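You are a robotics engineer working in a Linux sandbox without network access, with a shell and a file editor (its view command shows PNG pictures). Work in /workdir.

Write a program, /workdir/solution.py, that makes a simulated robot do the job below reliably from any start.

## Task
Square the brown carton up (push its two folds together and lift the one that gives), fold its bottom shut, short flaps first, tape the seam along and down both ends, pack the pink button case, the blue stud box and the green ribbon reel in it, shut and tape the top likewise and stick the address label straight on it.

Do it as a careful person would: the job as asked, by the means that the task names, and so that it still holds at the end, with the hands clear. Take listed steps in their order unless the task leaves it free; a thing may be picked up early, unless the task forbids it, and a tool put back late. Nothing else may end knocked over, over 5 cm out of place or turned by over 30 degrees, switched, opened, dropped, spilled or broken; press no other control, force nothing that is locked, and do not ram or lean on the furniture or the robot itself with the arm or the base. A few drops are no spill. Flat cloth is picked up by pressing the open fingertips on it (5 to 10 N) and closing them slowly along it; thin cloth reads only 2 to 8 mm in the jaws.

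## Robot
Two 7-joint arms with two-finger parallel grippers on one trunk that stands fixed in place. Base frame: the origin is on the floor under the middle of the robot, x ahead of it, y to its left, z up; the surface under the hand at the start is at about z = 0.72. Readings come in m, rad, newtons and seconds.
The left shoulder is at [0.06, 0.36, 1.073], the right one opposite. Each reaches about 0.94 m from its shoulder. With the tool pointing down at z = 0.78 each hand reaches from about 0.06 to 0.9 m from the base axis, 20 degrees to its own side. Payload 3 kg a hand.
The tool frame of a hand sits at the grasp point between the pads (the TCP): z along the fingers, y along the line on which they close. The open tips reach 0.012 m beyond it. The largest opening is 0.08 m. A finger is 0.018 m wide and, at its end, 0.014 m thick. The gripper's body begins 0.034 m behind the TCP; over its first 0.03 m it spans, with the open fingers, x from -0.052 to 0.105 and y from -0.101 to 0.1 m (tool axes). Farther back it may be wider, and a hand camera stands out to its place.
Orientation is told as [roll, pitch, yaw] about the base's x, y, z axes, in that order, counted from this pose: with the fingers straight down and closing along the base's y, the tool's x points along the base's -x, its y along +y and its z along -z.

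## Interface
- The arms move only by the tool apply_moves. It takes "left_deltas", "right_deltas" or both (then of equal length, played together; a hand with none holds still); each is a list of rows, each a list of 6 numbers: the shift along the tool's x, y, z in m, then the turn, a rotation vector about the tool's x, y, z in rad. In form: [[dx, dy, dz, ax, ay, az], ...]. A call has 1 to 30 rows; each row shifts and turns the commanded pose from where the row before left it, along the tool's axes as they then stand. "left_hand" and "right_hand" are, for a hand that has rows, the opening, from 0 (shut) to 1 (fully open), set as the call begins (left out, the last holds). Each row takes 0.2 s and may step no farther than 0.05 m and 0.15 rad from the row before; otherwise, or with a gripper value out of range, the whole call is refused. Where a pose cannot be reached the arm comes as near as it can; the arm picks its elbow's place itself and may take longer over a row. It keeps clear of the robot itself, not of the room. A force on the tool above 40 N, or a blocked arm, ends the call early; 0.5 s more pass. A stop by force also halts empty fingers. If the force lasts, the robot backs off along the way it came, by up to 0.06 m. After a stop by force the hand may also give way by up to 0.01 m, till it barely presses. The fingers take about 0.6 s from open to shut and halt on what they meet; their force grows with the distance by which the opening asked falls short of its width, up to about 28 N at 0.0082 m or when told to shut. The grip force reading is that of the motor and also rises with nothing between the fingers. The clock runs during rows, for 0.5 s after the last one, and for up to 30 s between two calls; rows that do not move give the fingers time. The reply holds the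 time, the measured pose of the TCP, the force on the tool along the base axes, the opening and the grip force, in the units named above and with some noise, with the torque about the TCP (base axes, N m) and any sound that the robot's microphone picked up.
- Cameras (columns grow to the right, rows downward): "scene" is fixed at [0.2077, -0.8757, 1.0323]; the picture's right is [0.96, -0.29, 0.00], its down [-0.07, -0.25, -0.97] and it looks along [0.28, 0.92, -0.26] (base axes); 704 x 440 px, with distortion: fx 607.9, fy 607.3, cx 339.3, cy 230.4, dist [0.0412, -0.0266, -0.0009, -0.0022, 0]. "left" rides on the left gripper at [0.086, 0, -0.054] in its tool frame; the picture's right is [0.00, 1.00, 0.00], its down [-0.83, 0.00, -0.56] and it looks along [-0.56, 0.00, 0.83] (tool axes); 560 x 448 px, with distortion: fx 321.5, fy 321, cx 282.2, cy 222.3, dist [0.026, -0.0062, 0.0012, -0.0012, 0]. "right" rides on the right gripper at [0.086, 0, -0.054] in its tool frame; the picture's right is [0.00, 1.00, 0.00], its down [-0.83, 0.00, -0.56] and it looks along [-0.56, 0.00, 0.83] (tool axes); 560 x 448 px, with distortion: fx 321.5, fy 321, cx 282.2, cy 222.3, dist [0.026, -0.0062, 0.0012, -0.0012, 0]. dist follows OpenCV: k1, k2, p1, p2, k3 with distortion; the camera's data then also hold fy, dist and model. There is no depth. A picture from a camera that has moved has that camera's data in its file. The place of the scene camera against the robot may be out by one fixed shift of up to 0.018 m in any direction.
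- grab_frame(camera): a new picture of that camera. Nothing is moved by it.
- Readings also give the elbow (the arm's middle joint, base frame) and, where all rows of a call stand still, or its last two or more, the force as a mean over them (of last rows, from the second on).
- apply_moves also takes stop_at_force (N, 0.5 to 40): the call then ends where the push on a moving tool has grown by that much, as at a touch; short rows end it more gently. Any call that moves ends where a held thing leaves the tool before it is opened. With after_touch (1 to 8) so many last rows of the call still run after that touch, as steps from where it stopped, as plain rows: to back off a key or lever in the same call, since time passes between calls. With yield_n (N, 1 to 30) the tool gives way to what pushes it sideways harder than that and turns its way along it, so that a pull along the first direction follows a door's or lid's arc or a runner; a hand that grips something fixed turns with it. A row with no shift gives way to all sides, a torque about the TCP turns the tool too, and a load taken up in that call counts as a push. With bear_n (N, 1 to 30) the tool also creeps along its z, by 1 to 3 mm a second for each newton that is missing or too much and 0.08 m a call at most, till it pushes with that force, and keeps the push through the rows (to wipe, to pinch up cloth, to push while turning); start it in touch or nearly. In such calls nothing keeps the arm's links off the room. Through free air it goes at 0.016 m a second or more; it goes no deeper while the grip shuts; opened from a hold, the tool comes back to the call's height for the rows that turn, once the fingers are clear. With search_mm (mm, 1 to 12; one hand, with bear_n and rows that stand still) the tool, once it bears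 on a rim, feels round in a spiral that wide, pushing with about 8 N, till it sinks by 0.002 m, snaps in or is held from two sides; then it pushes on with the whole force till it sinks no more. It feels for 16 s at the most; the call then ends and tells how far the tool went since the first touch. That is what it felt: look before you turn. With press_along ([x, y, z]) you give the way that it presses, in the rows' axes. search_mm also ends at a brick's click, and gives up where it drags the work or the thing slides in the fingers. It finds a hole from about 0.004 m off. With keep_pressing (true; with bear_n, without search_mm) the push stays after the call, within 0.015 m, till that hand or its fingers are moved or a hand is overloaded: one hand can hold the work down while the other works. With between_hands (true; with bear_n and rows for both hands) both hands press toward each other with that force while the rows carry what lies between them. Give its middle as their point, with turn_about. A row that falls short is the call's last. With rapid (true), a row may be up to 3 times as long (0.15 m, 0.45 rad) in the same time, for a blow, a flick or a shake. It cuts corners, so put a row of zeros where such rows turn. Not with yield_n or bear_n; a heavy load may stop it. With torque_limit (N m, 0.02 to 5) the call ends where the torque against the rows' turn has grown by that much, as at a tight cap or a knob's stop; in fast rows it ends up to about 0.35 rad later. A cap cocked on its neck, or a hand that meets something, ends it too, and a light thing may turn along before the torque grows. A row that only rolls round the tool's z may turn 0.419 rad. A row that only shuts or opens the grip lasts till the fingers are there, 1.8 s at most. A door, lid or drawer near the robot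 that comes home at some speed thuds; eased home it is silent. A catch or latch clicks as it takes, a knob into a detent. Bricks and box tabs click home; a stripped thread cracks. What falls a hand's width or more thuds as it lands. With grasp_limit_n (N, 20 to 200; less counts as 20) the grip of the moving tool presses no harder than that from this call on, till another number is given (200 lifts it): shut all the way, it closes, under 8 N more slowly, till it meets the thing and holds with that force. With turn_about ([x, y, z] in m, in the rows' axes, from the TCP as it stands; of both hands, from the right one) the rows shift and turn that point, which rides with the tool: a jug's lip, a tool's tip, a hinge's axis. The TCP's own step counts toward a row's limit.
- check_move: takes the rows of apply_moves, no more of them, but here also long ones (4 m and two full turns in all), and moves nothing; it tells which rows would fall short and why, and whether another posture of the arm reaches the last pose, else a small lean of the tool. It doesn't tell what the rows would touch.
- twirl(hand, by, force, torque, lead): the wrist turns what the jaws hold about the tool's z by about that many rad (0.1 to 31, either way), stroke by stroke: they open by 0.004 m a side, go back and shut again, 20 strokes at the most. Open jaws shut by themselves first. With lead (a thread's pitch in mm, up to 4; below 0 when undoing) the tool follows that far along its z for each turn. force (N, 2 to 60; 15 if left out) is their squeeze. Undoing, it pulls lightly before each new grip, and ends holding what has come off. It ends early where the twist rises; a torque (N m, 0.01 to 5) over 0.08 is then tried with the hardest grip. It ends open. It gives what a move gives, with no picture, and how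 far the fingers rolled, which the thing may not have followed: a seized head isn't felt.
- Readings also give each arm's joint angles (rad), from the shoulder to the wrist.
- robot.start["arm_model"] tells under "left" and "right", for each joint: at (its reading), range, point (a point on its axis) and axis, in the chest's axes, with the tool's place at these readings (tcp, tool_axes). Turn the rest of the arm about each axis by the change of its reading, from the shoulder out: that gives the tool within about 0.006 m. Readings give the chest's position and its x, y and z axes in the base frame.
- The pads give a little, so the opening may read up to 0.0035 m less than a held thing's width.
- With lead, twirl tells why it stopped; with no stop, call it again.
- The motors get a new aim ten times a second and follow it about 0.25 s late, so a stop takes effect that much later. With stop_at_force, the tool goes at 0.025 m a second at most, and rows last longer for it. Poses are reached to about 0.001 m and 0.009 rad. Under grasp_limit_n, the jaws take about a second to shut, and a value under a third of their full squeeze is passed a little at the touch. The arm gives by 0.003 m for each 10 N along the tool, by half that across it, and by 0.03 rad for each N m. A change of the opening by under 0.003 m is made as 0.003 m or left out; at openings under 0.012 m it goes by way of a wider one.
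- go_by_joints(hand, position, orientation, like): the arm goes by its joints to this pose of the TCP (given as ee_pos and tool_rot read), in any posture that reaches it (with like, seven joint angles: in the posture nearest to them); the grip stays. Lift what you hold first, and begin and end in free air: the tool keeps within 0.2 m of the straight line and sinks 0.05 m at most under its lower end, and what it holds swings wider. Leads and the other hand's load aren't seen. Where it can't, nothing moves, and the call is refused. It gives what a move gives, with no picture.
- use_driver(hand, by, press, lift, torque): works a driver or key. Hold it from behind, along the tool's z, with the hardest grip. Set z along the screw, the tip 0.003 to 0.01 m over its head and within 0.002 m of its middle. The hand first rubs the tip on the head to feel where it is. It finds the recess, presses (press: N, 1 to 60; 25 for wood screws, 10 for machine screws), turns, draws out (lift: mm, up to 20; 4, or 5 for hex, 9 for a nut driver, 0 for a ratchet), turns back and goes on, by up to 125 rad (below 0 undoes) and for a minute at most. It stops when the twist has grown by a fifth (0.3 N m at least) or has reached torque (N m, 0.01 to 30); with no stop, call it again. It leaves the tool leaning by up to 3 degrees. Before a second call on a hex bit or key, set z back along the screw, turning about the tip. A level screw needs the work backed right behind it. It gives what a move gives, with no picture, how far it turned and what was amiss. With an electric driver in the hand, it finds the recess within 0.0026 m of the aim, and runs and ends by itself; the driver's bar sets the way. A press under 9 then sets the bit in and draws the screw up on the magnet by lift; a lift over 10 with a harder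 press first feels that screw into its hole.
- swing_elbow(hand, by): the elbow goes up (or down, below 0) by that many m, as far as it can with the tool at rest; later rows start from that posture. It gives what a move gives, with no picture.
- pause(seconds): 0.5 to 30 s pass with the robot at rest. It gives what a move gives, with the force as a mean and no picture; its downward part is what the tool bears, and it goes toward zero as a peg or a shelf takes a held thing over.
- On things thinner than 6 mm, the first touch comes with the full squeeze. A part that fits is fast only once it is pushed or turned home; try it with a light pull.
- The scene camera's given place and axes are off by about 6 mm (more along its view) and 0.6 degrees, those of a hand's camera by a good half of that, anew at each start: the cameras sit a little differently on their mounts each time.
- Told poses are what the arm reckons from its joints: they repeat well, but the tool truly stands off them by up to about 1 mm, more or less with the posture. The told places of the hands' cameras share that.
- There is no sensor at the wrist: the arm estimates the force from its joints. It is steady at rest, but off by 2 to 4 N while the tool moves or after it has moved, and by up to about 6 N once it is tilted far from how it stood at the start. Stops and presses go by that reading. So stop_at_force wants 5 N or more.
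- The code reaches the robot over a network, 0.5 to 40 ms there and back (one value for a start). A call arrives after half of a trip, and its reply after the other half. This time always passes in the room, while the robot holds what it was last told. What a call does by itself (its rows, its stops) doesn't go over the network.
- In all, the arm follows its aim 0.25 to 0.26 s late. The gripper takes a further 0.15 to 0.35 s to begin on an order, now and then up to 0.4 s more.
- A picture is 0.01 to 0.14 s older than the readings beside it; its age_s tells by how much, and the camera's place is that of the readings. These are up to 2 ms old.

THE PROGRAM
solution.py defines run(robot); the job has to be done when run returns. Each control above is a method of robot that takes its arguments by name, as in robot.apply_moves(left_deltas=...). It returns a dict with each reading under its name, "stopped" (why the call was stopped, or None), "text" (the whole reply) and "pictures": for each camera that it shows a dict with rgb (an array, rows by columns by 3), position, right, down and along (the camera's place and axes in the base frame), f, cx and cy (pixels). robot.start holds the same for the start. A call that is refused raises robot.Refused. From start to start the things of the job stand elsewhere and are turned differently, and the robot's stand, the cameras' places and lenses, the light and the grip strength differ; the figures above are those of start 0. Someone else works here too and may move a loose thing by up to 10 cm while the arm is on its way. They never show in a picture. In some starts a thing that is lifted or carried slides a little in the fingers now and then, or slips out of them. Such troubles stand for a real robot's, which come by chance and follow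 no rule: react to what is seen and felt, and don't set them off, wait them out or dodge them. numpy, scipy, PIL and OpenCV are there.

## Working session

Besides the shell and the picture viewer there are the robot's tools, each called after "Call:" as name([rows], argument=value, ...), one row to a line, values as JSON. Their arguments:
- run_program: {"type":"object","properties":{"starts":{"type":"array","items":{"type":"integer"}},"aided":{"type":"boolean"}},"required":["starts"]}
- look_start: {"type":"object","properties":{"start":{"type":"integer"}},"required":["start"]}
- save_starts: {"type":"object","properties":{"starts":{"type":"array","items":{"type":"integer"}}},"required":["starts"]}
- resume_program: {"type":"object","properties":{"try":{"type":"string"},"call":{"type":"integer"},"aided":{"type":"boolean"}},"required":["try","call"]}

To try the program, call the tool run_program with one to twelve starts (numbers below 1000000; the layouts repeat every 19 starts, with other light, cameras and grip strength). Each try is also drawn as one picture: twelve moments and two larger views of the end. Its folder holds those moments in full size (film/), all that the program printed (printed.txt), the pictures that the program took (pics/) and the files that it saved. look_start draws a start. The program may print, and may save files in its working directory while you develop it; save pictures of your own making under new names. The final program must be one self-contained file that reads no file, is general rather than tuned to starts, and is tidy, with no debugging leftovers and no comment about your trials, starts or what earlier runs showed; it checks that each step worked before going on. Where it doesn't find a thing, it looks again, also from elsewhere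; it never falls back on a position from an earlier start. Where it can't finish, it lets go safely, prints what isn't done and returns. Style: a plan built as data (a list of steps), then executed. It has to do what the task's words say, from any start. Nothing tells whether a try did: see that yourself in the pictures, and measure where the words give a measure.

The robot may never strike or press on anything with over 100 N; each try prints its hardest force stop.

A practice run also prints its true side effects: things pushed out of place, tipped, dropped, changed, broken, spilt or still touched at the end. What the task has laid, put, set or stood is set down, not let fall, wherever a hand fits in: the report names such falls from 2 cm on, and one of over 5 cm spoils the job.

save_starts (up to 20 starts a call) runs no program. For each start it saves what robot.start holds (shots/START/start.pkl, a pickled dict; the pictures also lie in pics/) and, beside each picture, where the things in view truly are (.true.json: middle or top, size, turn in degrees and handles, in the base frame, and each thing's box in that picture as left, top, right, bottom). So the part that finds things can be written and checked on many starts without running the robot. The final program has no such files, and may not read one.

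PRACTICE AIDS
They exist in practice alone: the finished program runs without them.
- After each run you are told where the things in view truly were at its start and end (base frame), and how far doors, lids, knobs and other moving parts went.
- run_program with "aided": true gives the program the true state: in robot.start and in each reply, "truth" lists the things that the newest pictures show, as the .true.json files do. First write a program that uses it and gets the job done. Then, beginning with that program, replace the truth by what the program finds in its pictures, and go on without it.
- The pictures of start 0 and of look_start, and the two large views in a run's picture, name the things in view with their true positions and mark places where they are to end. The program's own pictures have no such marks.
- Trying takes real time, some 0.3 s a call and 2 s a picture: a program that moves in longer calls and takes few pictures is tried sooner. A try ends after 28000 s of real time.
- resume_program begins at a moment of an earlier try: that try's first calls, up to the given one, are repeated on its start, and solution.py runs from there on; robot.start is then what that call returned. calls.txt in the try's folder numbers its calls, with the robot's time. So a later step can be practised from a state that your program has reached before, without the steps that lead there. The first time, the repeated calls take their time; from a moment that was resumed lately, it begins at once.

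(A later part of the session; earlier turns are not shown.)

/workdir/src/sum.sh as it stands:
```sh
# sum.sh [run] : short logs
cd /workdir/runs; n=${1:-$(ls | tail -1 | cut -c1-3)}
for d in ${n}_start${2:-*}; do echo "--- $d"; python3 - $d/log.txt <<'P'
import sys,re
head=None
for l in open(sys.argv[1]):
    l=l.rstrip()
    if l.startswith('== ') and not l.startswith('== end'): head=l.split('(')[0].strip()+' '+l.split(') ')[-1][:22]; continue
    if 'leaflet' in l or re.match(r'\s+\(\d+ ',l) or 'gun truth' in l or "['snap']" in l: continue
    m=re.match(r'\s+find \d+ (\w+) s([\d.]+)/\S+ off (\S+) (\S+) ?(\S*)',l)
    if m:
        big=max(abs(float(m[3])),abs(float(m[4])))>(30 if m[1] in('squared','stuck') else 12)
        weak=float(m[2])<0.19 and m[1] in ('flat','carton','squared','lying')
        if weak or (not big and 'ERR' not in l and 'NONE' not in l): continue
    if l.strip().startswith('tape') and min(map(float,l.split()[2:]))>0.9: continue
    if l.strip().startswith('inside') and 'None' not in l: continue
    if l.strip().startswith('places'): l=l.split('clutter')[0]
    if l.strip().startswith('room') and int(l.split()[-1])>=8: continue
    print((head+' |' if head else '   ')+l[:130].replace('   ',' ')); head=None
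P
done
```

Call:
run_program(starts=[38,40,60,42,62,64,48,49,53,35,36])

```text
start 38: the program ran to its end; ended at 1233 s after 640 calls; force stops 0; side effects: none; picture: runs/103_start38/film.png
truly, at the start (base frame, m): brown carton middle [0.427, -0.12, 0.722], turned -90.0 degrees; pink button case middle [0.303, 0.1, 0.735], turned 17.0 degrees; brown carton inside top [0.385, -0.12, 0.793], turned -90.0 degrees; blue stud box middle [0.452, 0.155, 0.736], turned -157.0 degrees; green ribbon reel middle [0.607, -0.04, 0.734], turned -70.0 degrees; address label middle [0.557, 0.095, 0.795], turned -90.0 degrees; leaflet middle [0.743, -0.21, 0.853], turned -90.0 degrees; label feeder middle [0.583, 0.095, 0.757], turned -90.0 degrees; brown carton back top flap middle [0.511, -0.26, 0.731], turned to 0.0 degrees (shut 90.0, open 0.0); red tape gun middle [0.461, -0.476, 0.749], turned 10.0 degrees; brown carton back wall middle [0.427, -0.26, 0.731], turned to 178.0 degrees (shut 90.0, open 0.0); brown carton front top flap middle [0.511, -0.12, 0.722], turned to 0.0 degrees (shut 90.0, open 0.0); brown carton left top flap middle [0.507, -0.085, 0.728], turned to 0.0 degrees (shut 90.0, open 0.0); brown carton left wall middle [0.427, -0.085, 0.728], turned to 2.0 degrees (shut 90.0, open 0.0); brown carton back bottom flap middle [0.343, -0.26, 0.731], turned to 0.0 degrees (shut 90.0, open 0.0); red thread cone middle [0.582, -0.618, 0.774], turned -90.0 degrees
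truly, at the end (base frame, m): brown carton middle [0.473, -0.21, 0.77], turned -106.0 degrees; address label middle [0.379, -0.181, 0.82], turned 164.0 degrees; brown carton right top flap middle [0.384, -0.26, 0.814], turned to 89.9 degrees (shut 90.0, open 0.0); brown carton front top flap middle [0.439, -0.2, 0.818], turned to 90.3 degrees (shut 90.0, open 0.0); brown carton right wall middle [0.375, -0.294, 0.77], turned to 89.1 degrees (shut 90.0, open 0.0); red tape gun middle [0.463, -0.477, 0.749], turned 11.0 degrees; brown carton back top flap middle [0.369, -0.182, 0.818], turned to 90.2 degrees (shut 90.0, open 0.0); blue thread cone middle [0.502, -0.66, 0.774], turned -90.0 degrees
truly, parts that move: brown carton back top flap turns from 90 (shut) to 0 (open) degrees: 0 at the start, -102.5 to 90.3 on the way, 90.2 at the end; brown carton back wall turns from 90 (shut) to 0 (open) degrees: 178 at the start, 45.4 to 178 on the way, 90.9 at the end; brown carton front top flap turns from 90 (shut) to 0 (open) degrees: 0 at the start, -102.3 to 90.3 on the way, 90.3 at the end; brown carton left top flap turns from 90 (shut) to 0 (open) degrees: 0 at the start, 0 to 142.1 on the way, 89.9 at the end; brown carton left wall turns from 90 (shut) to 0 (open) degrees: 2 at the start, 2 to 134.6 on the way, 89.1 at the end; brown carton back bottom flap turns from 90 (shut) to 0 (open) degrees: 0 at the start, 0 to 90.7 on the way, 90 at the end; brown carton left bottom flap turns from 90 (shut) to 0 (open) degrees: 0 at the start, 0 to 161.2 on the way, 89.7 at the end; brown carton front bottom flap turns from 90 (shut) to 0 (open) degrees: 0 at the start, 0 to 90.6 on the way, 90 at the end
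Could not peel the label off: the label is not between the fingers
The carton is packed, taped and labelled.

start 40: the program ran to its end; ended at 863 s after 450 calls; force stops 0; side effects: none; picture: runs/103_start40/film.png
truly, at the start (base frame, m): pink button case middle [0.354, 0.129, 0.735], turned -8.0 degrees; brown carton inside top [0.377, -0.115, 0.793], turned -93.0 degrees; blue stud box middle [0.46, 0.068, 0.736], turned -85.0 degrees; green ribbon reel middle [0.58, -0.076, 0.734], turned 78.0 degrees; address label middle [0.551, 0.105, 0.795], turned -94.0 degrees; brown carton back top flap middle [0.496, -0.261, 0.731], turned to 0.0 degrees (shut 90.0, open 0.0); brown carton back wall middle [0.412, -0.257, 0.731], turned to 178.0 degrees (shut 90.0, open 0.0); brown carton front top flap middle [0.503, -0.121, 0.722], turned to 0.0 degrees (shut 90.0, open 0.0); brown carton left top flap middle [0.501, -0.086, 0.728], turned to 0.0 degrees (shut 90.0, open 0.0); brown carton left wall middle [0.421, -0.082, 0.728], turned to 2.0 degrees (shut 90.0, open 0.0); label feeder middle [0.577, 0.103, 0.757], turned -94.0 degrees; brown carton back bottom flap middle [0.328, -0.252, 0.731], turned to 0.0 degrees (shut 90.0, open 0.0); leaflet middle [0.73, -0.221, 0.853], turned -90.0 degrees; brown carton front bottom flap middle [0.336, -0.112, 0.722], turned to 0.0 degrees (shut 90.0, open 0.0); brown carton left bottom flap middle [0.341, -0.078, 0.728], turned to 0.0 degrees (shut 90.0, open 0.0); door lever middle [0.872, 0.412, 1.021], turned to -0.0 degrees (shut 0.0, open 40.0)
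truly, at the end (base frame, m): brown carton middle [0.465, -0.195, 0.77], turned -111.0 degrees; pink button case middle [0.418, -0.119, 0.744], turned 68.0 degrees; brown carton inside top [0.398, -0.169, 0.728], turned -111.0 degrees; blue stud box middle [0.379, -0.219, 0.745], turned -111.0 degrees; green ribbon reel middle [0.716, 0.119, 0.734], turned 78.0 degrees; address label middle [0.551, 0.105, 0.795], turned -94.0 degrees; brown carton right top flap middle [0.359, -0.27, 0.85], turned to 0.0 degrees (shut 90.0, open 0.0); brown carton front top flap middle [0.493, -0.206, 0.837], turned to -58.0 degrees (shut 90.0, open 0.0); red tape gun middle [0.439, -0.456, 0.749], turned 14.0 degrees; brown carton right wall middle [0.359, -0.27, 0.77], turned to 89.6 degrees (shut 90.0, open 0.0); brown carton back top flap middle [0.302, -0.134, 0.837], turned to -58.5 degrees (shut 90.0, open 0.0); blue thread cone middle [0.502, -0.66, 0.774], turned -90.0 degrees
truly, parts that move: brown carton back top flap turns from 90 (shut) to 0 (open) degrees: 0 at the start, -102.4 to 1.5 on the way, -58.5 at the end; brown carton back wall turns from 90 (shut) to 0 (open) degrees: 178 at the start, 45 to 178 on the way, 90.4 at the end; brown carton front top flap turns from 90 (shut) to 0 (open) degrees: 0 at the start, -101.6 to 2.3 on the way, -58 at the end; brown carton left top flap turns from 90 (shut) to 0 (open) degrees: 0 at the start, 0 to 0.3 on the way, 0.3 at the end; brown carton left wall turns from 90 (shut) to 0 (open) degrees: 2 at the start, 2 to 135 on the way, 89.6 at the end; brown carton back bottom flap turns from 90 (shut) to 0 (open) degrees: 0 at the start, 0 to 90.8 on the way, 90.4 at the end; brown carton front bottom flap turns from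 90 (shut) to 0 (open) degrees: 0 at the start, 0 to 90.8 on the way, 90.5 at the end; brown carton left bottom flap turns from 90 (shut) to 0 (open) degrees: 0 at the start, 0 to 160.3 on the way, 91.8 at the end
Could not pack the green ribbon reel: there is no room for the hands
Could not pack the green ribbon reel: there is no room for the hands
Could not pack the green ribbon reel: there is no room for the hands
Could not pack the green ribbon reel: there is no room for the hands
Not done: pack the green ribbon reel; fold the short top flaps in; fold the long top flaps down; take the tape gun; tape the top; put the tape gun back; check the top tape; peel the label off; lay the label on the carton; press the label down

start 60: the program ran to its end; ended at 1327 s after 666 calls; force stops 0; side effects: none; picture: runs/103_start60/film.png
truly, at the start (base frame, m): brown carton middle [0.4, -0.169, 0.722], turned -107.0 degrees; pink button case middle [0.341, 0.03, 0.735], turned -7.0 degrees; brown carton inside top [0.36, -0.157, 0.793], turned -107.0 degrees; blue stud box middle [0.443, 0.041, 0.736], turned -101.0 degrees; green ribbon reel middle [0.598, -0.111, 0.734], turned -60.0 degrees; address label middle [0.62, 0.042, 0.795], turned -71.0 degrees; brown carton back top flap middle [0.439, -0.328, 0.731], turned to 0.0 degrees (shut 90.0, open 0.0); label feeder middle [0.644, 0.05, 0.757], turned -71.0 degrees; brown carton right top flap middle [0.425, -0.36, 0.724], turned to -0.0 degrees (shut 90.0, open 0.0); brown carton back wall middle [0.359, -0.303, 0.731], turned to 178.0 degrees (shut 90.0, open 0.0); brown carton front top flap middle [0.48, -0.194, 0.722], turned to 0.0 degrees (shut 90.0, open 0.0); brown carton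 left top flap middle [0.487, -0.159, 0.728], turned to 0.0 degrees (shut 90.0, open 0.0); brown carton right wall middle [0.348, -0.337, 0.724], turned to 2.0 degrees (shut 90.0, open 0.0); leaflet middle [0.743, -0.26, 0.853], turned -90.0 degrees; brown carton left wall middle [0.41, -0.136, 0.728], turned to 2.0 degrees (shut 90.0, open 0.0); brown carton back bottom flap middle [0.278, -0.278, 0.731], turned to 0.0 degrees (shut 90.0, open 0.0)
truly, at the end (base frame, m): brown carton middle [0.474, -0.225, 0.77], turned -106.0 degrees; address label middle [0.381, -0.201, 0.82], turned 164.0 degrees; brown carton right top flap middle [0.385, -0.274, 0.814], turned to 89.9 degrees (shut 90.0, open 0.0); brown carton front top flap middle [0.44, -0.215, 0.818], turned to 90.3 degrees (shut 90.0, open 0.0); brown carton right wall middle [0.375, -0.309, 0.77], turned to 89.1 degrees (shut 90.0, open 0.0); brown carton back top flap middle [0.37, -0.197, 0.818], turned to 90.3 degrees (shut 90.0, open 0.0); red tape gun middle [0.458, -0.522, 0.749], turned 8.0 degrees; brown carton left top flap middle [0.425, -0.138, 0.814], turned to 89.9 degrees (shut 90.0, open 0.0)
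truly, parts that move: brown carton back top flap turns from 90 (shut) to 0 (open) degrees: 0 at the start, -101.9 to 90.3 on the way, 90.3 at the end; brown carton right top flap turns from 90 (shut) to 0 (open) degrees: -0 at the start, -0 to 139.5 on the way, 89.9 at the end; brown carton back wall turns from 90 (shut) to 0 (open) degrees: 178 at the start, 46.6 to 178 on the way, 90.9 at the end; brown carton front top flap turns from 90 (shut) to 0 (open) degrees: 0 at the start, -101.7 to 90.3 on the way, 90.3 at the end; brown carton left top flap turns from 90 (shut) to 0 (open) degrees: 0 at the start, 0 to 142 on the way, 89.9 at the end; brown carton right wall turns from 90 (shut) to 0 (open) degrees: 2 at the start, 2 to 133.4 on the way, 89.1 at the end; brown carton left wall turns from 90 (shut) to 0 (open) degrees: 2 at the start, 2 to 133.4 on the way, 89.1 at the end; brown carton back bottom flap turns from 90 (shut) to 0 (open) degrees: 0 at the start, 0 to 90.7 on the way, 90 at the end
The carton is packed, taped and labelled.

start 42: the program ran to its end; ended at 1341 s after 692 calls; force stops 0; side effects: none; picture: runs/103_start42/film.png
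truly, at the start (base frame, m): brown carton middle [0.477, -0.091, 0.722], turned -113.0 degrees; pink button case middle [0.377, 0.19, 0.735], turned -152.0 degrees; brown carton inside top [0.439, -0.074, 0.793], turned -113.0 degrees; blue stud box middle [0.482, 0.138, 0.736], turned 89.0 degrees; green ribbon reel middle [0.657, 0.01, 0.734], turned -70.0 degrees; address label middle [0.639, 0.155, 0.795], turned -91.0 degrees; label feeder middle [0.665, 0.155, 0.757], turned -91.0 degrees; leaflet middle [0.793, -0.16, 0.853], turned -90.0 degrees; brown carton back top flap middle [0.499, -0.252, 0.731], turned to 0.0 degrees (shut 90.0, open 0.0); brown carton right top flap middle [0.482, -0.283, 0.724], turned to -0.0 degrees (shut 90.0, open 0.0); brown carton front top flap middle [0.554, -0.124, 0.722], turned to 0.0 degrees (shut 90.0, open 0.0); red tape gun middle [0.505, -0.428, 0.749], turned 8.0 degrees; brown carton left top flap middle [0.565, -0.09, 0.728], turned to 0.0 degrees (shut 90.0, open 0.0); brown carton back wall middle [0.422, -0.219, 0.731], turned to 178.0 degrees (shut 90.0, open 0.0); brown carton right wall middle [0.408, -0.252, 0.724], turned to 2.0 degrees (shut 90.0, open 0.0); brown carton left wall middle [0.491, -0.058, 0.728], turned to 2.0 degrees (shut 90.0, open 0.0)
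truly, at the end (base frame, m): brown carton middle [0.497, -0.136, 0.77], turned -114.0 degrees; address label middle [0.41, -0.096, 0.82], turned 156.0 degrees; red tape gun middle [0.507, -0.429, 0.749], turned 8.0 degrees; brown carton right top flap middle [0.401, -0.172, 0.814], turned to 89.7 degrees (shut 90.0, open 0.0); blue thread cone middle [0.552, -0.61, 0.774], turned -90.0 degrees; brown carton right wall middle [0.387, -0.205, 0.77], turned to 89.0 degrees (shut 90.0, open 0.0); rubber pad middle [0.462, -0.572, 0.724], turned -90.0 degrees
truly, parts that move: brown carton back top flap turns from 90 (shut) to 0 (open) degrees: 0 at the start, -102.5 to 90.3 on the way, 89.8 at the end; brown carton right top flap turns from 90 (shut) to 0 (open) degrees: -0 at the start, -0 to 139.6 on the way, 89.7 at the end; brown carton front top flap turns from 90 (shut) to 0 (open) degrees: 0 at the start, -101.3 to 90.3 on the way, 89.9 at the end; brown carton left top flap turns from 90 (shut) to 0 (open) degrees: 0 at the start, 0 to 142.1 on the way, 89.7 at the end; brown carton back wall turns from 90 (shut) to 0 (open) degrees: 178 at the start, 45.3 to 178 on the way, 91 at the end; brown carton right wall turns from 90 (shut) to 0 (open) degrees: 2 at the start, 2 to 134.7 on the way, 89 at the end; brown carton left wall turns from 90 (shut) to 0 (open) degrees: 2 at the start, 2 to 134.7 on the way, 89 at the end; brown carton left bottom flap turns from 90 (shut) to 0 (open) degrees: 0 at the start, 0 to 160.3 on the way, 89.7 at the end
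Could not tape the top: the roller doesn't lay tape on the lid
The carton is packed, taped and labelled.

start 62: the program ran to its end; ended at 1277 s after 647 calls; force stops 0; side effects: none; picture: runs/103_start62/film.png
truly, at the start (base frame, m): pink button case middle [0.384, -0.016, 0.735], turned -114.0 degrees; brown carton inside top [0.299, -0.209, 0.793], turned -83.0 degrees; blue stud box middle [0.486, -0.025, 0.736], turned -95.0 degrees; green ribbon reel middle [0.556, -0.167, 0.734], turned 62.0 degrees; address label middle [0.599, 0.022, 0.795], turned -93.0 degrees; label feeder middle [0.625, 0.021, 0.757], turned -93.0 degrees; brown carton back top flap middle [0.44, -0.334, 0.731], turned to 0.0 degrees (shut 90.0, open 0.0); brown carton back wall middle [0.357, -0.344, 0.731], turned to 178.0 degrees (shut 90.0, open 0.0); red tape gun middle [0.454, -0.579, 0.749], turned 10.0 degrees; leaflet middle [0.743, -0.31, 0.853], turned -90.0 degrees; brown carton left top flap middle [0.416, -0.161, 0.728], turned to 0.0 degrees (shut 90.0, open 0.0); brown carton back bottom flap middle [0.273, -0.353, 0.731], turned to 0.0 degrees (shut 90.0, open 0.0); brown carton front top flap middle [0.424, -0.195, 0.722], turned to 0.0 degrees (shut 90.0, open 0.0); brown carton left wall middle [0.337, -0.17, 0.728], turned to 2.0 degrees (shut 90.0, open 0.0); brown carton front bottom flap middle [0.257, -0.214, 0.722], turned to 0.0 degrees (shut 90.0, open 0.0); brown carton left bottom flap middle [0.257, -0.179, 0.728], turned to 0.0 degrees (shut 90.0, open 0.0)
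truly, at the end (base frame, m): brown carton middle [0.451, -0.194, 0.77], turned -102.0 degrees; address label middle [0.355, -0.175, 0.82], turned 169.0 degrees; brown carton right top flap middle [0.366, -0.25, 0.814], turned to 89.9 degrees (shut 90.0, open 0.0); brown carton right wall middle [0.359, -0.285, 0.77], turned to 89.2 degrees (shut 90.0, open 0.0); brown carton front top flap middle [0.416, -0.187, 0.818], turned to 90.2 degrees (shut 90.0, open 0.0); red tape gun middle [0.454, -0.58, 0.749], turned 10.0 degrees; brown carton back top flap middle [0.344, -0.174, 0.818], turned to 90.2 degrees (shut 90.0, open 0.0)
truly, parts that move: brown carton back top flap turns from 90 (shut) to 0 (open) degrees: 0 at the start, -102.3 to 90.3 on the way, 90.2 at the end; brown carton back wall turns from 90 (shut) to 0 (open) degrees: 178 at the start, 45.1 to 178 on the way, 90.8 at the end; brown carton left top flap turns from 90 (shut) to 0 (open) degrees: 0 at the start, 0 to 142.1 on the way, 89.9 at the end; brown carton back bottom flap turns from 90 (shut) to 0 (open) degrees: 0 at the start, 0 to 90.8 on the way, 90 at the end; brown carton front top flap turns from 90 (shut) to 0 (open) degrees: 0 at the start, -102.2 to 90.3 on the way, 90.2 at the end; brown carton left wall turns from 90 (shut) to 0 (open) degrees: 2 at the start, 2 to 134.9 on the way, 89.2 at the end; brown carton front bottom flap turns from 90 (shut) to 0 (open) degrees: 0 at the start, 0 to 90.7 on the way, 90 at the end; brown carton left bottom flap turns from 90 (shut) to 0 (open) degrees: 0 at the start, 0 to 161.5 on the way, 89.7 at the end
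The carton is packed, taped and labelled.

start 64: the program ran to its end; ended at 1414 s after 729 calls; force stops 0; side effects: none; picture: runs/103_start64/film.png
truly, at the start (base frame, m): brown carton middle [0.516, -0.107, 0.722], turned -86.0 degrees; pink button case middle [0.417, 0.126, 0.735], turned 147.0 degrees; brown carton inside top [0.474, -0.109, 0.793], turned -86.0 degrees; blue stud box middle [0.518, 0.065, 0.736], turned 108.0 degrees; green ribbon reel middle [0.697, -0.034, 0.734], turned -74.0 degrees; address label middle [0.669, 0.107, 0.795], turned -86.0 degrees; brown carton back wall middle [0.525, -0.247, 0.731], turned to 178.0 degrees (shut 90.0, open 0.0); brown carton back top flap middle [0.609, -0.241, 0.731], turned to 0.0 degrees (shut 90.0, open 0.0); brown carton back bottom flap middle [0.441, -0.252, 0.731], turned to 0.0 degrees (shut 90.0, open 0.0); brown carton front top flap middle [0.6, -0.102, 0.722], turned to 0.0 degrees (shut 90.0, open 0.0); red tape gun middle [0.549, -0.464, 0.749], turned 8.0 degrees; brown carton left wall middle [0.514, -0.072, 0.728], turned to 2.0 degrees (shut 90.0, open 0.0); brown carton left top flap middle [0.594, -0.067, 0.728], turned to 0.0 degrees (shut 90.0, open 0.0); brown carton front bottom flap middle [0.433, -0.112, 0.722], turned to 0.0 degrees (shut 90.0, open 0.0); label feeder middle [0.695, 0.109, 0.757], turned -86.0 degrees; brown carton left bottom flap middle [0.434, -0.077, 0.728], turned to 0.0 degrees (shut 90.0, open 0.0)
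truly, at the end (base frame, m): brown carton middle [0.548, -0.185, 0.77], turned -127.0 degrees; address label middle [0.47, -0.125, 0.82], turned 142.0 degrees; brown carton right top flap middle [0.447, -0.198, 0.814], turned to 89.9 degrees (shut 90.0, open 0.0); red tape gun middle [0.551, -0.464, 0.749], turned 9.0 degrees; brown carton right wall middle [0.425, -0.226, 0.77], turned to 89.3 degrees (shut 90.0, open 0.0); brown carton front top flap middle [0.519, -0.163, 0.818], turned to 90.3 degrees (shut 90.0, open 0.0)
truly, parts that move: brown carton back wall turns from 90 (shut) to 0 (open) degrees: 178 at the start, 46.5 to 178 on the way, 90.7 at the end; brown carton back top flap turns from 90 (shut) to 0 (open) degrees: 0 at the start, -102.7 to 90.3 on the way, 90.2 at the end; brown carton back bottom flap turns from 90 (shut) to 0 (open) degrees: 0 at the start, 0 to 90.7 on the way, 90 at the end; brown carton front top flap turns from 90 (shut) to 0 (open) degrees: 0 at the start, -102.7 to 90.3 on the way, 90.3 at the end; brown carton left wall turns from 90 (shut) to 0 (open) degrees: 2 at the start, 2 to 133.5 on the way, 89.3 at the end; brown carton left top flap turns from 90 (shut) to 0 (open) degrees: 0 at the start, 0 to 142 on the way, 89.9 at the end; brown carton front bottom flap turns from 90 (shut) to 0 (open) degrees: 0 at the start, 0 to 90.7 on the way, 90 at the end; brown carton left bottom flap turns from 90 (shut) to 0 (open) degrees: 0 at the start, 0 to 161.5 on the way, 89.7 at the end
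Could not check the top tape: the tape doesn't run along the seam and down both ends
The carton is packed, taped and labelled.

start 48: the program ran to its end; ended at 1197 s after 592 calls; force stops 0; side effects: none; picture: runs/103_start48/film.png
truly, at the start (base frame, m): brown carton middle [0.42, -0.192, 0.722], turned -89.0 degrees; pink button case middle [0.397, 0.026, 0.735], turned 123.0 degrees; brown carton inside top [0.378, -0.193, 0.793], turned -89.0 degrees; blue stud box middle [0.521, 0.007, 0.736], turned 87.0 degrees; green ribbon reel middle [0.607, -0.193, 0.734], turned -64.0 degrees; address label middle [0.632, -0.01, 0.795], turned -94.0 degrees; brown carton back top flap middle [0.506, -0.33, 0.731], turned to 0.0 degrees (shut 90.0, open 0.0); brown carton back wall middle [0.422, -0.332, 0.731], turned to 178.0 degrees (shut 90.0, open 0.0); label feeder middle [0.658, -0.012, 0.757], turned -94.0 degrees; red tape gun middle [0.5, -0.57, 0.749], turned 6.0 degrees; brown carton back bottom flap middle [0.339, -0.334, 0.731], turned to 0.0 degrees (shut 90.0, open 0.0); brown carton front top flap middle [0.504, -0.191, 0.722], turned to 0.0 degrees (shut 90.0, open 0.0); leaflet middle [0.793, -0.31, 0.853], turned -90.0 degrees; brown carton left top flap middle [0.499, -0.156, 0.728], turned to 0.0 degrees (shut 90.0, open 0.0); brown carton left wall middle [0.419, -0.157, 0.728], turned to 2.0 degrees (shut 90.0, open 0.0); brown carton left bottom flap middle [0.339, -0.159, 0.728], turned to 0.0 degrees (shut 90.0, open 0.0)
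truly, at the end (base frame, m): brown carton middle [0.499, -0.285, 0.77], turned -119.0 degrees; address label middle [0.414, -0.239, 0.82], turned 151.0 degrees; brown carton right top flap middle [0.401, -0.313, 0.814], turned to 89.9 degrees (shut 90.0, open 0.0); brown carton front top flap middle [0.468, -0.267, 0.818], turned to 90.3 degrees (shut 90.0, open 0.0); brown carton back top flap middle [0.404, -0.234, 0.818], turned to 90.2 degrees (shut 90.0, open 0.0); brown carton right wall middle [0.384, -0.344, 0.77], turned to 89.0 degrees (shut 90.0, open 0.0); brown carton left top flap middle [0.471, -0.189, 0.814], turned to 89.9 degrees (shut 90.0, open 0.0); red tape gun middle [0.501, -0.571, 0.749], turned 6.0 degrees; brown carton back wall middle [0.372, -0.217, 0.77], turned to 91.0 degrees (shut 90.0, open 0.0)
truly, parts that move: brown carton back top flap turns from 90 (shut) to 0 (open) degrees: 0 at the start, -103.2 to 90.3 on the way, 90.2 at the end; brown carton back wall turns from 90 (shut) to 0 (open) degrees: 178 at the start, 46.9 to 178 on the way, 91 at the end; brown carton back bottom flap turns from 90 (shut) to 0 (open) degrees: 0 at the start, 0 to 90.7 on the way, 90 at the end; brown carton front top flap turns from 90 (shut) to 0 (open) degrees: 0 at the start, -101.7 to 90.3 on the way, 90.3 at the end; brown carton left top flap turns from 90 (shut) to 0 (open) degrees: 0 at the start, 0 to 142 on the way, 89.9 at the end; brown carton left wall turns from 90 (shut) to 0 (open) degrees: 2 at the start, 2 to 133.1 on the way, 89 at the end; brown carton left bottom flap turns from 90 (shut) to 0 (open) degrees: 0 at the start, 0 to 158.1 on the way, 89.7 at the end; brown carton front bottom flap turns from 90 (shut) to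 0 (open) degrees: 0 at the start, 0 to 90.6 on the way, 90 at the end
The carton is packed, taped and labelled.

start 49: the program ran to its end; ended at 1167 s after 601 calls; force stops 0; side effects: none; picture: runs/103_start49/film.png
truly, at the start (base frame, m): brown carton middle [0.488, -0.144, 0.722], turned -88.0 degrees; pink button case middle [0.484, 0.016, 0.735], turned 172.0 degrees; brown carton inside top [0.446, -0.145, 0.793], turned -88.0 degrees; blue stud box middle [0.47, 0.094, 0.736], turned 172.0 degrees; green ribbon reel middle [0.654, -0.007, 0.734], turned 152.0 degrees; address label middle [0.697, 0.121, 0.795], turned -91.0 degrees; brown carton back top flap middle [0.576, -0.281, 0.731], turned to 0.0 degrees (shut 90.0, open 0.0); red tape gun middle [0.555, -0.477, 0.749], turned 9.0 degrees; brown carton back wall middle [0.492, -0.284, 0.731], turned to 178.0 degrees (shut 90.0, open 0.0); leaflet middle [0.843, -0.21, 0.853], turned -90.0 degrees; label feeder middle [0.723, 0.12, 0.757], turned -91.0 degrees; brown carton front top flap middle [0.572, -0.141, 0.722], turned to 0.0 degrees (shut 90.0, open 0.0); brown carton back bottom flap middle [0.408, -0.286, 0.731], turned to 0.0 degrees (shut 90.0, open 0.0); brown carton left top flap middle [0.567, -0.106, 0.728], turned to 0.0 degrees (shut 90.0, open 0.0); brown carton left wall middle [0.487, -0.109, 0.728], turned to 2.0 degrees (shut 90.0, open 0.0); red thread cone middle [0.682, -0.618, 0.774], turned -90.0 degrees
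truly, at the end (base frame, m): brown carton middle [0.55, -0.212, 0.77], turned -123.0 degrees; address label middle [0.468, -0.16, 0.82], turned 148.0 degrees; brown carton right top flap middle [0.451, -0.234, 0.814], turned to 89.9 degrees (shut 90.0, open 0.0); brown carton right wall middle [0.432, -0.264, 0.77], turned to 89.2 degrees (shut 90.0, open 0.0); brown carton front top flap middle [0.52, -0.193, 0.818], turned to 90.3 degrees (shut 90.0, open 0.0); red tape gun middle [0.557, -0.478, 0.749], turned 10.0 degrees; brown carton back top flap middle [0.458, -0.155, 0.818], turned to 90.2 degrees (shut 90.0, open 0.0)
truly, parts that move: brown carton back top flap turns from 90 (shut) to 0 (open) degrees: 0 at the start, -102.7 to 90.3 on the way, 90.2 at the end; brown carton back wall turns from 90 (shut) to 0 (open) degrees: 178 at the start, 46.1 to 178 on the way, 90.8 at the end; brown carton front top flap turns from 90 (shut) to 0 (open) degrees: 0 at the start, -103 to 90.3 on the way, 90.3 at the end; brown carton back bottom flap turns from 90 (shut) to 0 (open) degrees: 0 at the start, 0 to 90.8 on the way, 90 at the end; brown carton left top flap turns from 90 (shut) to 0 (open) degrees: 0 at the start, 0 to 142 on the way, 89.9 at the end; brown carton left wall turns from 90 (shut) to 0 (open) degrees: 2 at the start, 2 to 133.9 on the way, 89.2 at the end; brown carton left bottom flap turns from 90 (shut) to 0 (open) degrees: 0 at the start, 0 to 159.6 on the way, 89.7 at the end; brown carton front bottom flap turns from 90 (shut) to 0 (open) degrees: 0 at the start, 0 to 90.6 on the way, 90 at the end
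The carton is packed, taped and labelled.

start 53: the program ran to its end; ended at 1587 s after 771 calls; force stops 0; side effects: none; picture: runs/103_start53/film.png
truly, at the start (base frame, m): brown carton middle [0.361, -0.232, 0.722], turned -86.0 degrees; pink button case middle [0.326, -0.024, 0.735], turned -61.0 degrees; brown carton inside top [0.319, -0.235, 0.793], turned -86.0 degrees; blue stud box middle [0.443, -0.007, 0.736], turned 131.0 degrees; green ribbon reel middle [0.574, -0.21, 0.734], turned -80.0 degrees; address label middle [0.546, 0.005, 0.795], turned -92.0 degrees; label feeder middle [0.572, 0.004, 0.757], turned -92.0 degrees; brown carton back wall middle [0.37, -0.372, 0.731], turned to 178.0 degrees (shut 90.0, open 0.0); brown carton back top flap middle [0.454, -0.366, 0.731], turned to 0.0 degrees (shut 90.0, open 0.0); brown carton back bottom flap middle [0.287, -0.377, 0.731], turned to 0.0 degrees (shut 90.0, open 0.0); red tape gun middle [0.448, -0.554, 0.749], turned 18.0 degrees; brown carton front top flap middle [0.445, -0.227, 0.722], turned to 0.0 degrees (shut 90.0, open 0.0); brown carton left top flap middle [0.439, -0.192, 0.728], turned to 0.0 degrees (shut 90.0, open 0.0); brown carton left wall middle [0.359, -0.197, 0.728], turned to 2.0 degrees (shut 90.0, open 0.0); brown carton front bottom flap middle [0.278, -0.238, 0.722], turned to 0.0 degrees (shut 90.0, open 0.0); brown carton left bottom flap middle [0.279, -0.202, 0.728], turned to 0.0 degrees (shut 90.0, open 0.0)
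truly, at the end (base frame, m): brown carton middle [0.469, -0.278, 0.77], turned -118.0 degrees; address label middle [0.385, -0.229, 0.82], turned 152.0 degrees; brown carton right top flap middle [0.372, -0.308, 0.814], turned to 89.9 degrees (shut 90.0, open 0.0); brown carton front top flap middle [0.438, -0.261, 0.818], turned to 90.3 degrees (shut 90.0, open 0.0); brown carton back top flap middle [0.373, -0.229, 0.818], turned to 90.2 degrees (shut 90.0, open 0.0); brown carton right wall middle [0.355, -0.34, 0.77], turned to 89.1 degrees (shut 90.0, open 0.0); red tape gun middle [0.448, -0.553, 0.749], turned 18.0 degrees; brown carton left top flap middle [0.439, -0.182, 0.814], turned to 89.9 degrees (shut 90.0, open 0.0); brown carton back wall middle [0.341, -0.213, 0.77], turned to 90.9 degrees (shut 90.0, open 0.0)
truly, parts that move: brown carton back wall turns from 90 (shut) to 0 (open) degrees: 178 at the start, 45.2 to 178 on the way, 90.9 at the end; brown carton back top flap turns from 90 (shut) to 0 (open) degrees: 0 at the start, -102.2 to 90.3 on the way, 90.2 at the end; brown carton back bottom flap turns from 90 (shut) to 0 (open) degrees: 0 at the start, 0 to 90.6 on the way, 90 at the end; brown carton front top flap turns from 90 (shut) to 0 (open) degrees: 0 at the start, -103.4 to 90.3 on the way, 90.3 at the end; brown carton left top flap turns from 90 (shut) to 0 (open) degrees: 0 at the start, -1.4 to 142.1 on the way, 89.9 at the end; brown carton left wall turns from 90 (shut) to 0 (open) degrees: 2 at the start, 2 to 134.8 on the way, 89.1 at the end; brown carton front bottom flap turns from 90 (shut) to 0 (open) degrees: 0 at the start, 0 to 90.6 on the way, 90 at the end; brown carton left bottom flap turns from 90 (shut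) to 0 (open) degrees: 0 at the start, 0 to 160.2 on the way, 89.7 at the end
Could not check the top tape: the tape doesn't run along the seam and down both ends
The carton is packed, taped and labelled.

start 35: the program ran to its end; ended at 1195 s after 619 calls; force stops 0; side effects: none; picture: runs/103_start35/film.png
truly, at the start (base frame, m): pink button case middle [0.308, 0.106, 0.735], turned -179.0 degrees; brown carton inside top [0.356, -0.11, 0.793], turned -84.0 degrees; blue stud box middle [0.413, 0.121, 0.736], turned 164.0 degrees; green ribbon reel middle [0.577, 0.012, 0.734], turned -59.0 degrees; address label middle [0.585, 0.147, 0.795], turned -80.0 degrees; label feeder middle [0.611, 0.152, 0.757], turned -80.0 degrees; brown carton back top flap middle [0.496, -0.235, 0.731], turned to 0.0 degrees (shut 90.0, open 0.0); red tape gun middle [0.463, -0.451, 0.749], turned 2.0 degrees; brown carton back wall middle [0.413, -0.244, 0.731], turned to 178.0 degrees (shut 90.0, open 0.0); leaflet middle [0.743, -0.16, 0.853], turned -90.0 degrees; red thread cone middle [0.582, -0.568, 0.774], turned -90.0 degrees; brown carton back bottom flap middle [0.33, -0.254, 0.731], turned to 0.0 degrees (shut 90.0, open 0.0); brown carton front top flap middle [0.481, -0.096, 0.722], turned to 0.0 degrees (shut 90.0, open 0.0); blue thread cone middle [0.502, -0.61, 0.774], turned -90.0 degrees; brown carton left top flap middle [0.473, -0.062, 0.728], turned to 0.0 degrees (shut 90.0, open 0.0); brown carton left wall middle [0.394, -0.07, 0.728], turned to 2.0 degrees (shut 90.0, open 0.0)
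truly, at the end (base frame, m): brown carton middle [0.475, -0.18, 0.77], turned -107.0 degrees; address label middle [0.384, -0.154, 0.82], turned 164.0 degrees; brown carton right top flap middle [0.385, -0.228, 0.814], turned to 89.9 degrees (shut 90.0, open 0.0); red tape gun middle [0.465, -0.452, 0.749], turned 3.0 degrees; brown carton right wall middle [0.375, -0.262, 0.77], turned to 89.1 degrees (shut 90.0, open 0.0); brown carton front top flap middle [0.44, -0.169, 0.818], turned to 90.3 degrees (shut 90.0, open 0.0); blue thread cone middle [0.502, -0.61, 0.774], turned -90.0 degrees; red thread cone middle [0.582, -0.568, 0.774], turned -90.0 degrees; brown carton back top flap middle [0.371, -0.151, 0.818], turned to 90.3 degrees (shut 90.0, open 0.0); rubber pad middle [0.412, -0.572, 0.724], turned -90.0 degrees
truly, parts that move: brown carton back top flap turns from 90 (shut) to 0 (open) degrees: 0 at the start, -103.7 to 90.3 on the way, 90.3 at the end; brown carton back wall turns from 90 (shut) to 0 (open) degrees: 178 at the start, 45.5 to 178 on the way, 90.9 at the end; brown carton back bottom flap turns from 90 (shut) to 0 (open) degrees: 0 at the start, 0 to 90.6 on the way, 90 at the end; brown carton front top flap turns from 90 (shut) to 0 (open) degrees: 0 at the start, -102.5 to 90.3 on the way, 90.3 at the end; brown carton left top flap turns from 90 (shut) to 0 (open) degrees: 0 at the start, 0 to 142.1 on the way, 89.9 at the end; brown carton left wall turns from 90 (shut) to 0 (open) degrees: 2 at the start, 2 to 134.5 on the way, 89.1 at the end; brown carton left bottom flap turns from 90 (shut) to 0 (open) degrees: 0 at the start, 0 to 161.2 on the way, 89.7 at the end; brown carton front bottom flap turns from 90 (shut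) to 0 (open) degrees: 0 at the start, 0 to 90.6 on the way, 90 at the end
The carton is packed, taped and labelled.

start 36: the program ran to its end; ended at 610 s after 348 calls; force stops 0; side effects: tape gun on the floor; picture: runs/103_start36/film.png
truly, at the start (base frame, m): pink button case middle [0.304, 0.114, 0.735], turned 92.0 degrees; brown carton inside top [0.325, -0.145, 0.793], turned -75.0 degrees; blue stud box middle [0.42, 0.055, 0.736], turned 4.0 degrees; green ribbon reel middle [0.578, -0.126, 0.734], turned -79.0 degrees; address label middle [0.602, 0.091, 0.795], turned -70.0 degrees; label feeder middle [0.626, 0.1, 0.757], turned -70.0 degrees; red tape gun middle [0.435, -0.452, 0.749], turned 11.0 degrees; brown carton back top flap middle [0.483, -0.246, 0.731], turned to 0.0 degrees (shut 90.0, open 0.0); brown carton back wall middle [0.402, -0.268, 0.731], turned to 178.0 degrees (shut 90.0, open 0.0); leaflet middle [0.743, -0.21, 0.853], turned -90.0 degrees; brown carton back bottom flap middle [0.321, -0.291, 0.731], turned to 0.0 degrees (shut 90.0, open 0.0); brown carton front top flap middle [0.446, -0.111, 0.722], turned to 0.0 degrees (shut 90.0, open 0.0); red thread cone middle [0.582, -0.618, 0.774], turned -90.0 degrees; brown carton left top flap middle [0.433, -0.078, 0.728], turned to 0.0 degrees (shut 90.0, open 0.0); brown carton left wall middle [0.356, -0.1, 0.728], turned to 2.0 degrees (shut 90.0, open 0.0); blue thread cone middle [0.502, -0.66, 0.774], turned -90.0 degrees
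truly, at the end (base frame, m): brown carton middle [0.359, -0.146, 0.839], turned -115.0 degrees; pink button case middle [0.305, 0.128, 0.735], turned 93.0 degrees; brown carton inside top [0.424, -0.176, 0.881], turned -115.0 degrees; blue stud box middle [0.435, 0.115, 0.736], turned -26.0 degrees; green ribbon reel middle [0.577, -0.036, 0.734], turned -79.0 degrees; address label middle [0.602, 0.091, 0.795], turned -70.0 degrees; brown carton right bottom flap middle [0.395, -0.244, 0.879], turned to 96.7 degrees (shut 90.0, open 0.0); brown carton back bottom flap middle [0.461, -0.2, 0.909], turned to 53.0 degrees (shut 90.0, open 0.0); brown carton right wall middle [0.379, -0.276, 0.839], turned to 87.2 degrees (shut 90.0, open 0.0); brown carton front bottom flap middle [0.385, -0.158, 0.909], turned to 53.0 degrees (shut 90.0, open 0.0); brown carton back wall middle [0.487, -0.211, 0.839], turned to 92.8 degrees (shut 90.0, open 0.0); brown carton left bottom flap middle [0.451, -0.113, 0.879], turned to 96.7 degrees (shut 90.0, open 0.0); brown carton right top flap middle [0.378, -0.276, 0.759], turned to -0.0 degrees (shut 90.0, open 0.0); blue thread cone middle [0.502, -0.66, 0.774], turned -90.0 degrees
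truly, parts that move: brown carton back top flap turns from 90 (shut) to 0 (open) degrees: 0 at the start, 0 to 2 on the way, 2 at the end; brown carton back wall turns from 90 (shut) to 0 (open) degrees: 178 at the start, 45 to 178 on the way, 92.8 at the end; brown carton back bottom flap turns from 90 (shut) to 0 (open) degrees: 0 at the start, 0 to 90.6 on the way, 53 at the end; brown carton front top flap turns from 90 (shut) to 0 (open) degrees: 0 at the start, -0.3 to 0.7 on the way, -0.3 at the end; brown carton left top flap turns from 90 (shut) to 0 (open) degrees: 0 at the start, 0 to 0 on the way, -0 at the end; brown carton left wall turns from 90 (shut) to 0 (open) degrees: 2 at the start, 2 to 135 on the way, 87.2 at the end; brown carton left bottom flap turns from 90 (shut) to 0 (open) degrees: 0 at the start, 0 to 160.9 on the way, 96.7 at the end; brown carton front bottom flap turns from 90 (shut) to 0 (open) degrees: 0 at the start, 0 to 90.6 on the way, 53 at the end
Could not take the tape gun: stopped in row 6 (right hand): the held thing left the tool; the commanded pose is now the measured one
Could not take the tape gun: stopped in row 6 (right hand): the arm was blocked (arm near the robot's body); the commanded pose is now the measured one
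Could not take the tape gun: the tape gun is not to be seen
Could not take the tape gun: the tape gun is not to be seen
Not done: take the tape gun; tape the bottom; put the tape gun back; check the bottom tape; set the carton straight; lay it on its side; stand it upright; spread the long top flaps; pack the pink button case; pack the blue stud box; pack the green ribbon reel; fold the short top flaps in; fold the long top flaps down; take the tape gun; tape the top; put the tape gun back; check the top tape; peel the label off; lay the label on the carton; press the label down
```

```bash
cd /workdir; sort -n /tmp/mem.txt | tail -1; bash src/sum.sh | grep -v "places\|travel"
```

```text
2296 13.89
--- 103_start35
== 11 @241 t=474 set the carton straigh | confirm 252 carton s0.21/0.04 off 96 -1 -0.2 82 84 90 90 90
== 12 @280 t=539 lay it on its side | confirm 290 carton s0.26/0.50 off 95 -103 -8.2 88 89 84 90 95
== 16 @393 t=754 pack the blue stud box | REFUSED 404 go_by_joints: it found no way there; nothing moved left 1.15 0.17 -0.21 2.31 1.53 0.12 -1.42
== 27 @615 t=1187 take the hands away |The carton is packed, taped and labelled.
   == end @618 t=1195 (1921s) cpu 122 {'go_by_joints': 748, 'apply_moves': 719, 'grab_frame': 94, 'pause': 89}
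--- 103_start36
== 1 @36 t=40 move the goods out of  | confirm 42 pink s0.11/0.01 off 42 -11 4.7
    find 47 pink s0.20/0.14 off 66 -17 1.7
== 7 @214 t=406 take the tape gun | STOP 229 stopped in row 6 (right hand): the held thing left the tool; the commanded pose is now the measured one
   Could not take the tape gun: stopped in row 6 (right hand): the held thing left the tool; the commanded pose is now the measured o
== 7 @229 t=432 take the tape gun | find 242 tape s0.45/0.29 off -9 -24 2.4
    STOP 250 stopped in row 6 (right hand): the arm was blocked (arm near the robot's body); the commanded pose is now the measured
   Could not take the tape gun: stopped in row 6 (right hand): the arm was blocked (arm near the robot's body); the commanded pose is
    heard 255 ['thud', 'thud']
== 7 @268 t=506 take the tape gun | find 271 tape s0.01/-0.07 off 56 -101 -3.9  NONE
    find 274 tape s0.00/-0.15 off 54 -65 15.6  NONE
    find 277 tape s0.01/-0.19 off 56 -147 -22.1  NONE
    discover tape gun None
   Could not take the tape gun: the tape gun is not to be seen
== 7 @304 t=550 take the tape gun | find 315 tape s0.02/-0.07 off 76 -117 -8.7  NONE
    find 318 tape s0.01/-0.14 off 52 -145 -21.8  NONE
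    find 321 tape s0.01/-0.19 off 56 -147 -22.1  NONE
    discover tape gun None
   Could not take the tape gun: the tape gun is not to be seen
   Not done: take the tape gun; tape the bottom; put the tape gun back; check the bottom tape; set the carton straight; lay it on its
   == end @348 t=610 (1064s) cpu 111 {'go_by_joints': 365, 'apply_moves': 264, 'grab_frame': 76, 'pause': 47}
--- 103_start38
== 1 @38 t=44 move the goods out of  | room 41 6
== 11 @256 t=497 set the carton straigh | confirm 265 carton s0.16/0.06 off -16 0 -0.2 85 84 90 90 89
== 16 @390 t=745 pack the blue stud box | REFUSED 400 go_by_joints: it found no way there; nothing moved left -0.87 0.14 1.96 2.78 0.29 0.65 0.38
== 24 @566 t=1099 peel the label off |Could not peel the label off: the label is not between the fingers
== 27 @635 t=1224 take the hands away |The carton is packed, taped and labelled.
   == end @639 t=1233 (1969s) cpu 142 {'go_by_joints': 768, 'apply_moves': 736, 'grab_frame': 102, 'pause': 96}
--- 103_start40
== 11 @248 t=489 set the carton straigh | find 271 carton s0.26/1.07 off -16 1 0.6 58 84 90 90 90
== 15 @332 t=645 pack the pink button c | REFUSED 344 go_by_joints: it found no way there; nothing moved left -0.87 -0.29 1.88 2.41 1.73 0.15 -0.30
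== 17 @396 t=771 pack the green ribbon  | room 396 -15
   Could not pack the green ribbon reel: there is no room for the hands
== 17 @396 t=771 pack the green ribbon  | inside 401 None
    room 409 -12
   Could not pack the green ribbon reel: there is no room for the hands
== 17 @411 t=798 pack the green ribbon  | inside 419 None
    room 427 -15
   Could not pack the green ribbon reel: there is no room for the hands
== 17 @429 t=828 pack the green ribbon  | inside 437 None
    room 445 -12
   Could not pack the green ribbon reel: there is no room for the hands
   Not done: pack the green ribbon reel; fold the short top flaps in; fold the long top flaps down; take the tape gun; tape the top; 
   == end @449 t=863 (1473s) cpu 160 {'go_by_joints': 500, 'apply_moves': 485, 'grab_frame': 78, 'pause': 55}
--- 103_start42
== 1 @36 t=42 move the goods out of  | room 40 6
== 8 @187 t=369 tape the bottom | REFUSED 217 go_by_joints: it found no way there; nothing moved left 1.19 -0.92 0.01 2.09 0.09 0.76 0.67
== 11 @262 t=515 set the carton straigh | confirm 273 carton s0.13/0.06 off -114 14 -0.0 86 86 90 90 95
== 14 @342 t=658 spread the long top fl | confirm 351 carton s0.17/0.07 off 15 -6 -16.7 1 20 3 12 88
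== 17 @432 t=840 pack the green ribbon  | REFUSED 443 go_by_joints: it found no way there; nothing moved left -0.91 -0.03 1.62 1.83 -0.02 0.96 0.42
    REFUSED 444 go_by_joints: it found no way there; nothing moved left -1.26 -0.52 1.90 1.91 0.64 0.83 1.24
== 21 @507 t=1001 tape the top |Could not tape the top: the roller doesn't lay tape on the lid
== 26 @667 t=1294 press the label down | find 674 carton s0.29/0.75 off -6 33 -5.3 86 86 89 90 90
    find 674 stuck s0.49/0.49 off -37 -4 -5.7
    find 686 stuck s0.43/0.42 off -37 -3 -5.3
== 27 @686 t=1334 take the hands away |The carton is packed, taped and labelled.
   == end @689 t=1341 (2153s) cpu 125 {'go_by_joints': 812, 'apply_moves': 868, 'grab_frame': 103, 'pause': 99}
--- 103_start48
== 27 @589 t=1190 take the hands away |The carton is packed, taped and labelled.
   == end @592 t=1197 (2170s) cpu 202 {'go_by_joints': 778, 'apply_moves': 756, 'grab_frame': 101, 'pause': 100}
--- 103_start49
== 4 @123 t=226 stand it bottom up | REFUSED 136 go_by_joints: it found no way there; nothing moved left -1.53 0.31 1.84 2.69 0.76 2.83 0.63
== 27 @597 t=1158 take the hands away |The carton is packed, taped and labelled.
   == end @600 t=1166 (1957s) cpu 146 {'go_by_joints': 672, 'apply_moves': 741, 'grab_frame': 94, 'pause': 96}
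--- 103_start53
== 4 @154 t=306 stand it bottom up | confirm 164 squared s0.32/0.51 off -8 1 0.1 90
== 11 @321 t=642 set the carton straigh | confirm 331 carton s0.22/0.12 off -15 1 -0.0 85 85 90 90 88
== 15 @427 t=847 pack the pink button c | room 436 3
== 16 @457 t=920 pack the blue stud box | REFUSED 469 go_by_joints: it found no way there; nothing moved right 0.79 -0.35 -1.35 2.84 -0.19 0.68 -2.44
    REFUSED 470 go_by_joints: it found no way there; nothing moved right 0.46 -1.09 -1.12 2.79 -0.91 0.42 -2.84
== 18 @510 t=1035 fold the short top fla | [519] r p=0.345 -0.371 0.802 e=4.6 3.9 3.6 F=-0.4 8.4 26.1 g=0.08 q=-1.60 0.22 1.31 2.96 -0.57 0.29 0.72
== 23 @617 t=1296 check the top tape | tape 629 1.00 1.00 0.00
   Could not check the top tape: the tape doesn't run along the seam and down both ends
== 26 @743 t=1533 press the label down | find 751 carton s0.26/0.73 off -1 14 -1.9 85 83 90 90 89
== 27 @765 t=1579 take the hands away |The carton is packed, taped and labelled.
   == end @769 t=1588 (2784s) cpu 251 {'go_by_joints': 1040, 'apply_moves': 1060, 'grab_frame': 116, 'pause': 100}
--- 103_start60
== 1 @38 t=43 move the goods out of  | confirm 43 pink s0.14/0.03 off 18 49 0.4
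    find 47 pink s0.21/0.14 off 22 57 0.2
    room 68 7
== 8 @228 t=452 tape the bottom | REFUSED 246 go_by_joints: it found no way there; nothing moved right -0.45 0.85 1.21 1.59 0.29 1.88 1.25
    REFUSED 248 go_by_joints: it found no way there; nothing moved right -0.45 0.85 1.21 1.59 0.29 1.88 1.25
== 9 @282 t=570 put the tape gun back | REFUSED 282 go_by_joints: it found no way there; nothing moved right -2.01 -0.11 1.09 2.57 1.07 1.74 -0.81
    REFUSED 283 go_by_joints: it found no way there; nothing moved right -2.18 -0.26 1.50 2.67 1.10 1.24 -1.08
    REFUSED 284 go_by_joints: it found no way there; nothing moved right -1.76 -0.97 1.28 2.72 1.42 1.13 -1.61
== 15 @402 t=792 pack the pink button c | REFUSED 413 go_by_joints: it found no way there; nothing moved left 2.06 -0.10 -1.14 2.55 1.64 0.08 -1.19
    REFUSED 414 go_by_joints: it found no way there; nothing moved left 2.04 0.22 -1.18 2.28 1.39 0.47 -0.20
== 17 @458 t=901 pack the green ribbon  | room 467 7
== 27 @655 t=1318 take the hands away |The carton is packed, taped and labelled.
   == end @659 t=1327 (2218s) cpu 175 {'go_by_joints': 827, 'apply_moves': 855, 'grab_frame': 107, 'pause': 105}
--- 103_start62
== 11 @280 t=556 set the carton straigh | confirm 289 carton s0.19/0.08 off -16 -0 -0.1 85 87 90 90 89
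== 13 @336 t=656 stand it upright | confirm 345 lying s0.21/0.11 off -6 4 4.1 92
== 18 @476 t=919 fold the short top fla | [482] r p=0.353 -0.307 0.804 e=2.1 2.9 4.8 F=-2.7 9.2 25.3 g=0.08
== 27 @643 t=1268 take the hands away |The carton is packed, taped and labelled.
   == end @647 t=1277 (2132s) cpu 203 {'go_by_joints': 760, 'apply_moves': 795, 'grab_frame': 99, 'pause': 89}
--- 103_start64
== 4 @136 t=258 stand it bottom up | REFUSED 149 go_by_joints: it found no way there; nothing moved left -1.53 0.31 1.84 2.68 0.76 2.82 0.64
== 11 @281 t=552 set the carton straigh | confirm 292 carton s0.13/0.03 off -10 -4 -0.3 80 82 90 90 91
    find 323 carton s0.23/0.72 off -20 0 0.9 83 83 90 90 89
== 23 @580 t=1141 check the top tape | tape 591 0.87 1.00 0.00
   Could not check the top tape: the tape doesn't run along the seam and down both ends
== 26 @705 t=1367 press the label down | find 712 carton s0.21/0.55 off -4 30 -4.5 84 81 90 90 89
    find 712 stuck s0.51/0.46 off -33 -5 -4.6
    find 725 stuck s0.51/0.47 off -33 -5 -4.6
== 27 @725 t=1407 take the hands away |The carton is packed, taped and labelled.
   == end @728 t=1414 (2341s) cpu 151 {'go_by_joints': 850, 'apply_moves': 941, 'grab_frame': 113, 'pause': 102}
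```

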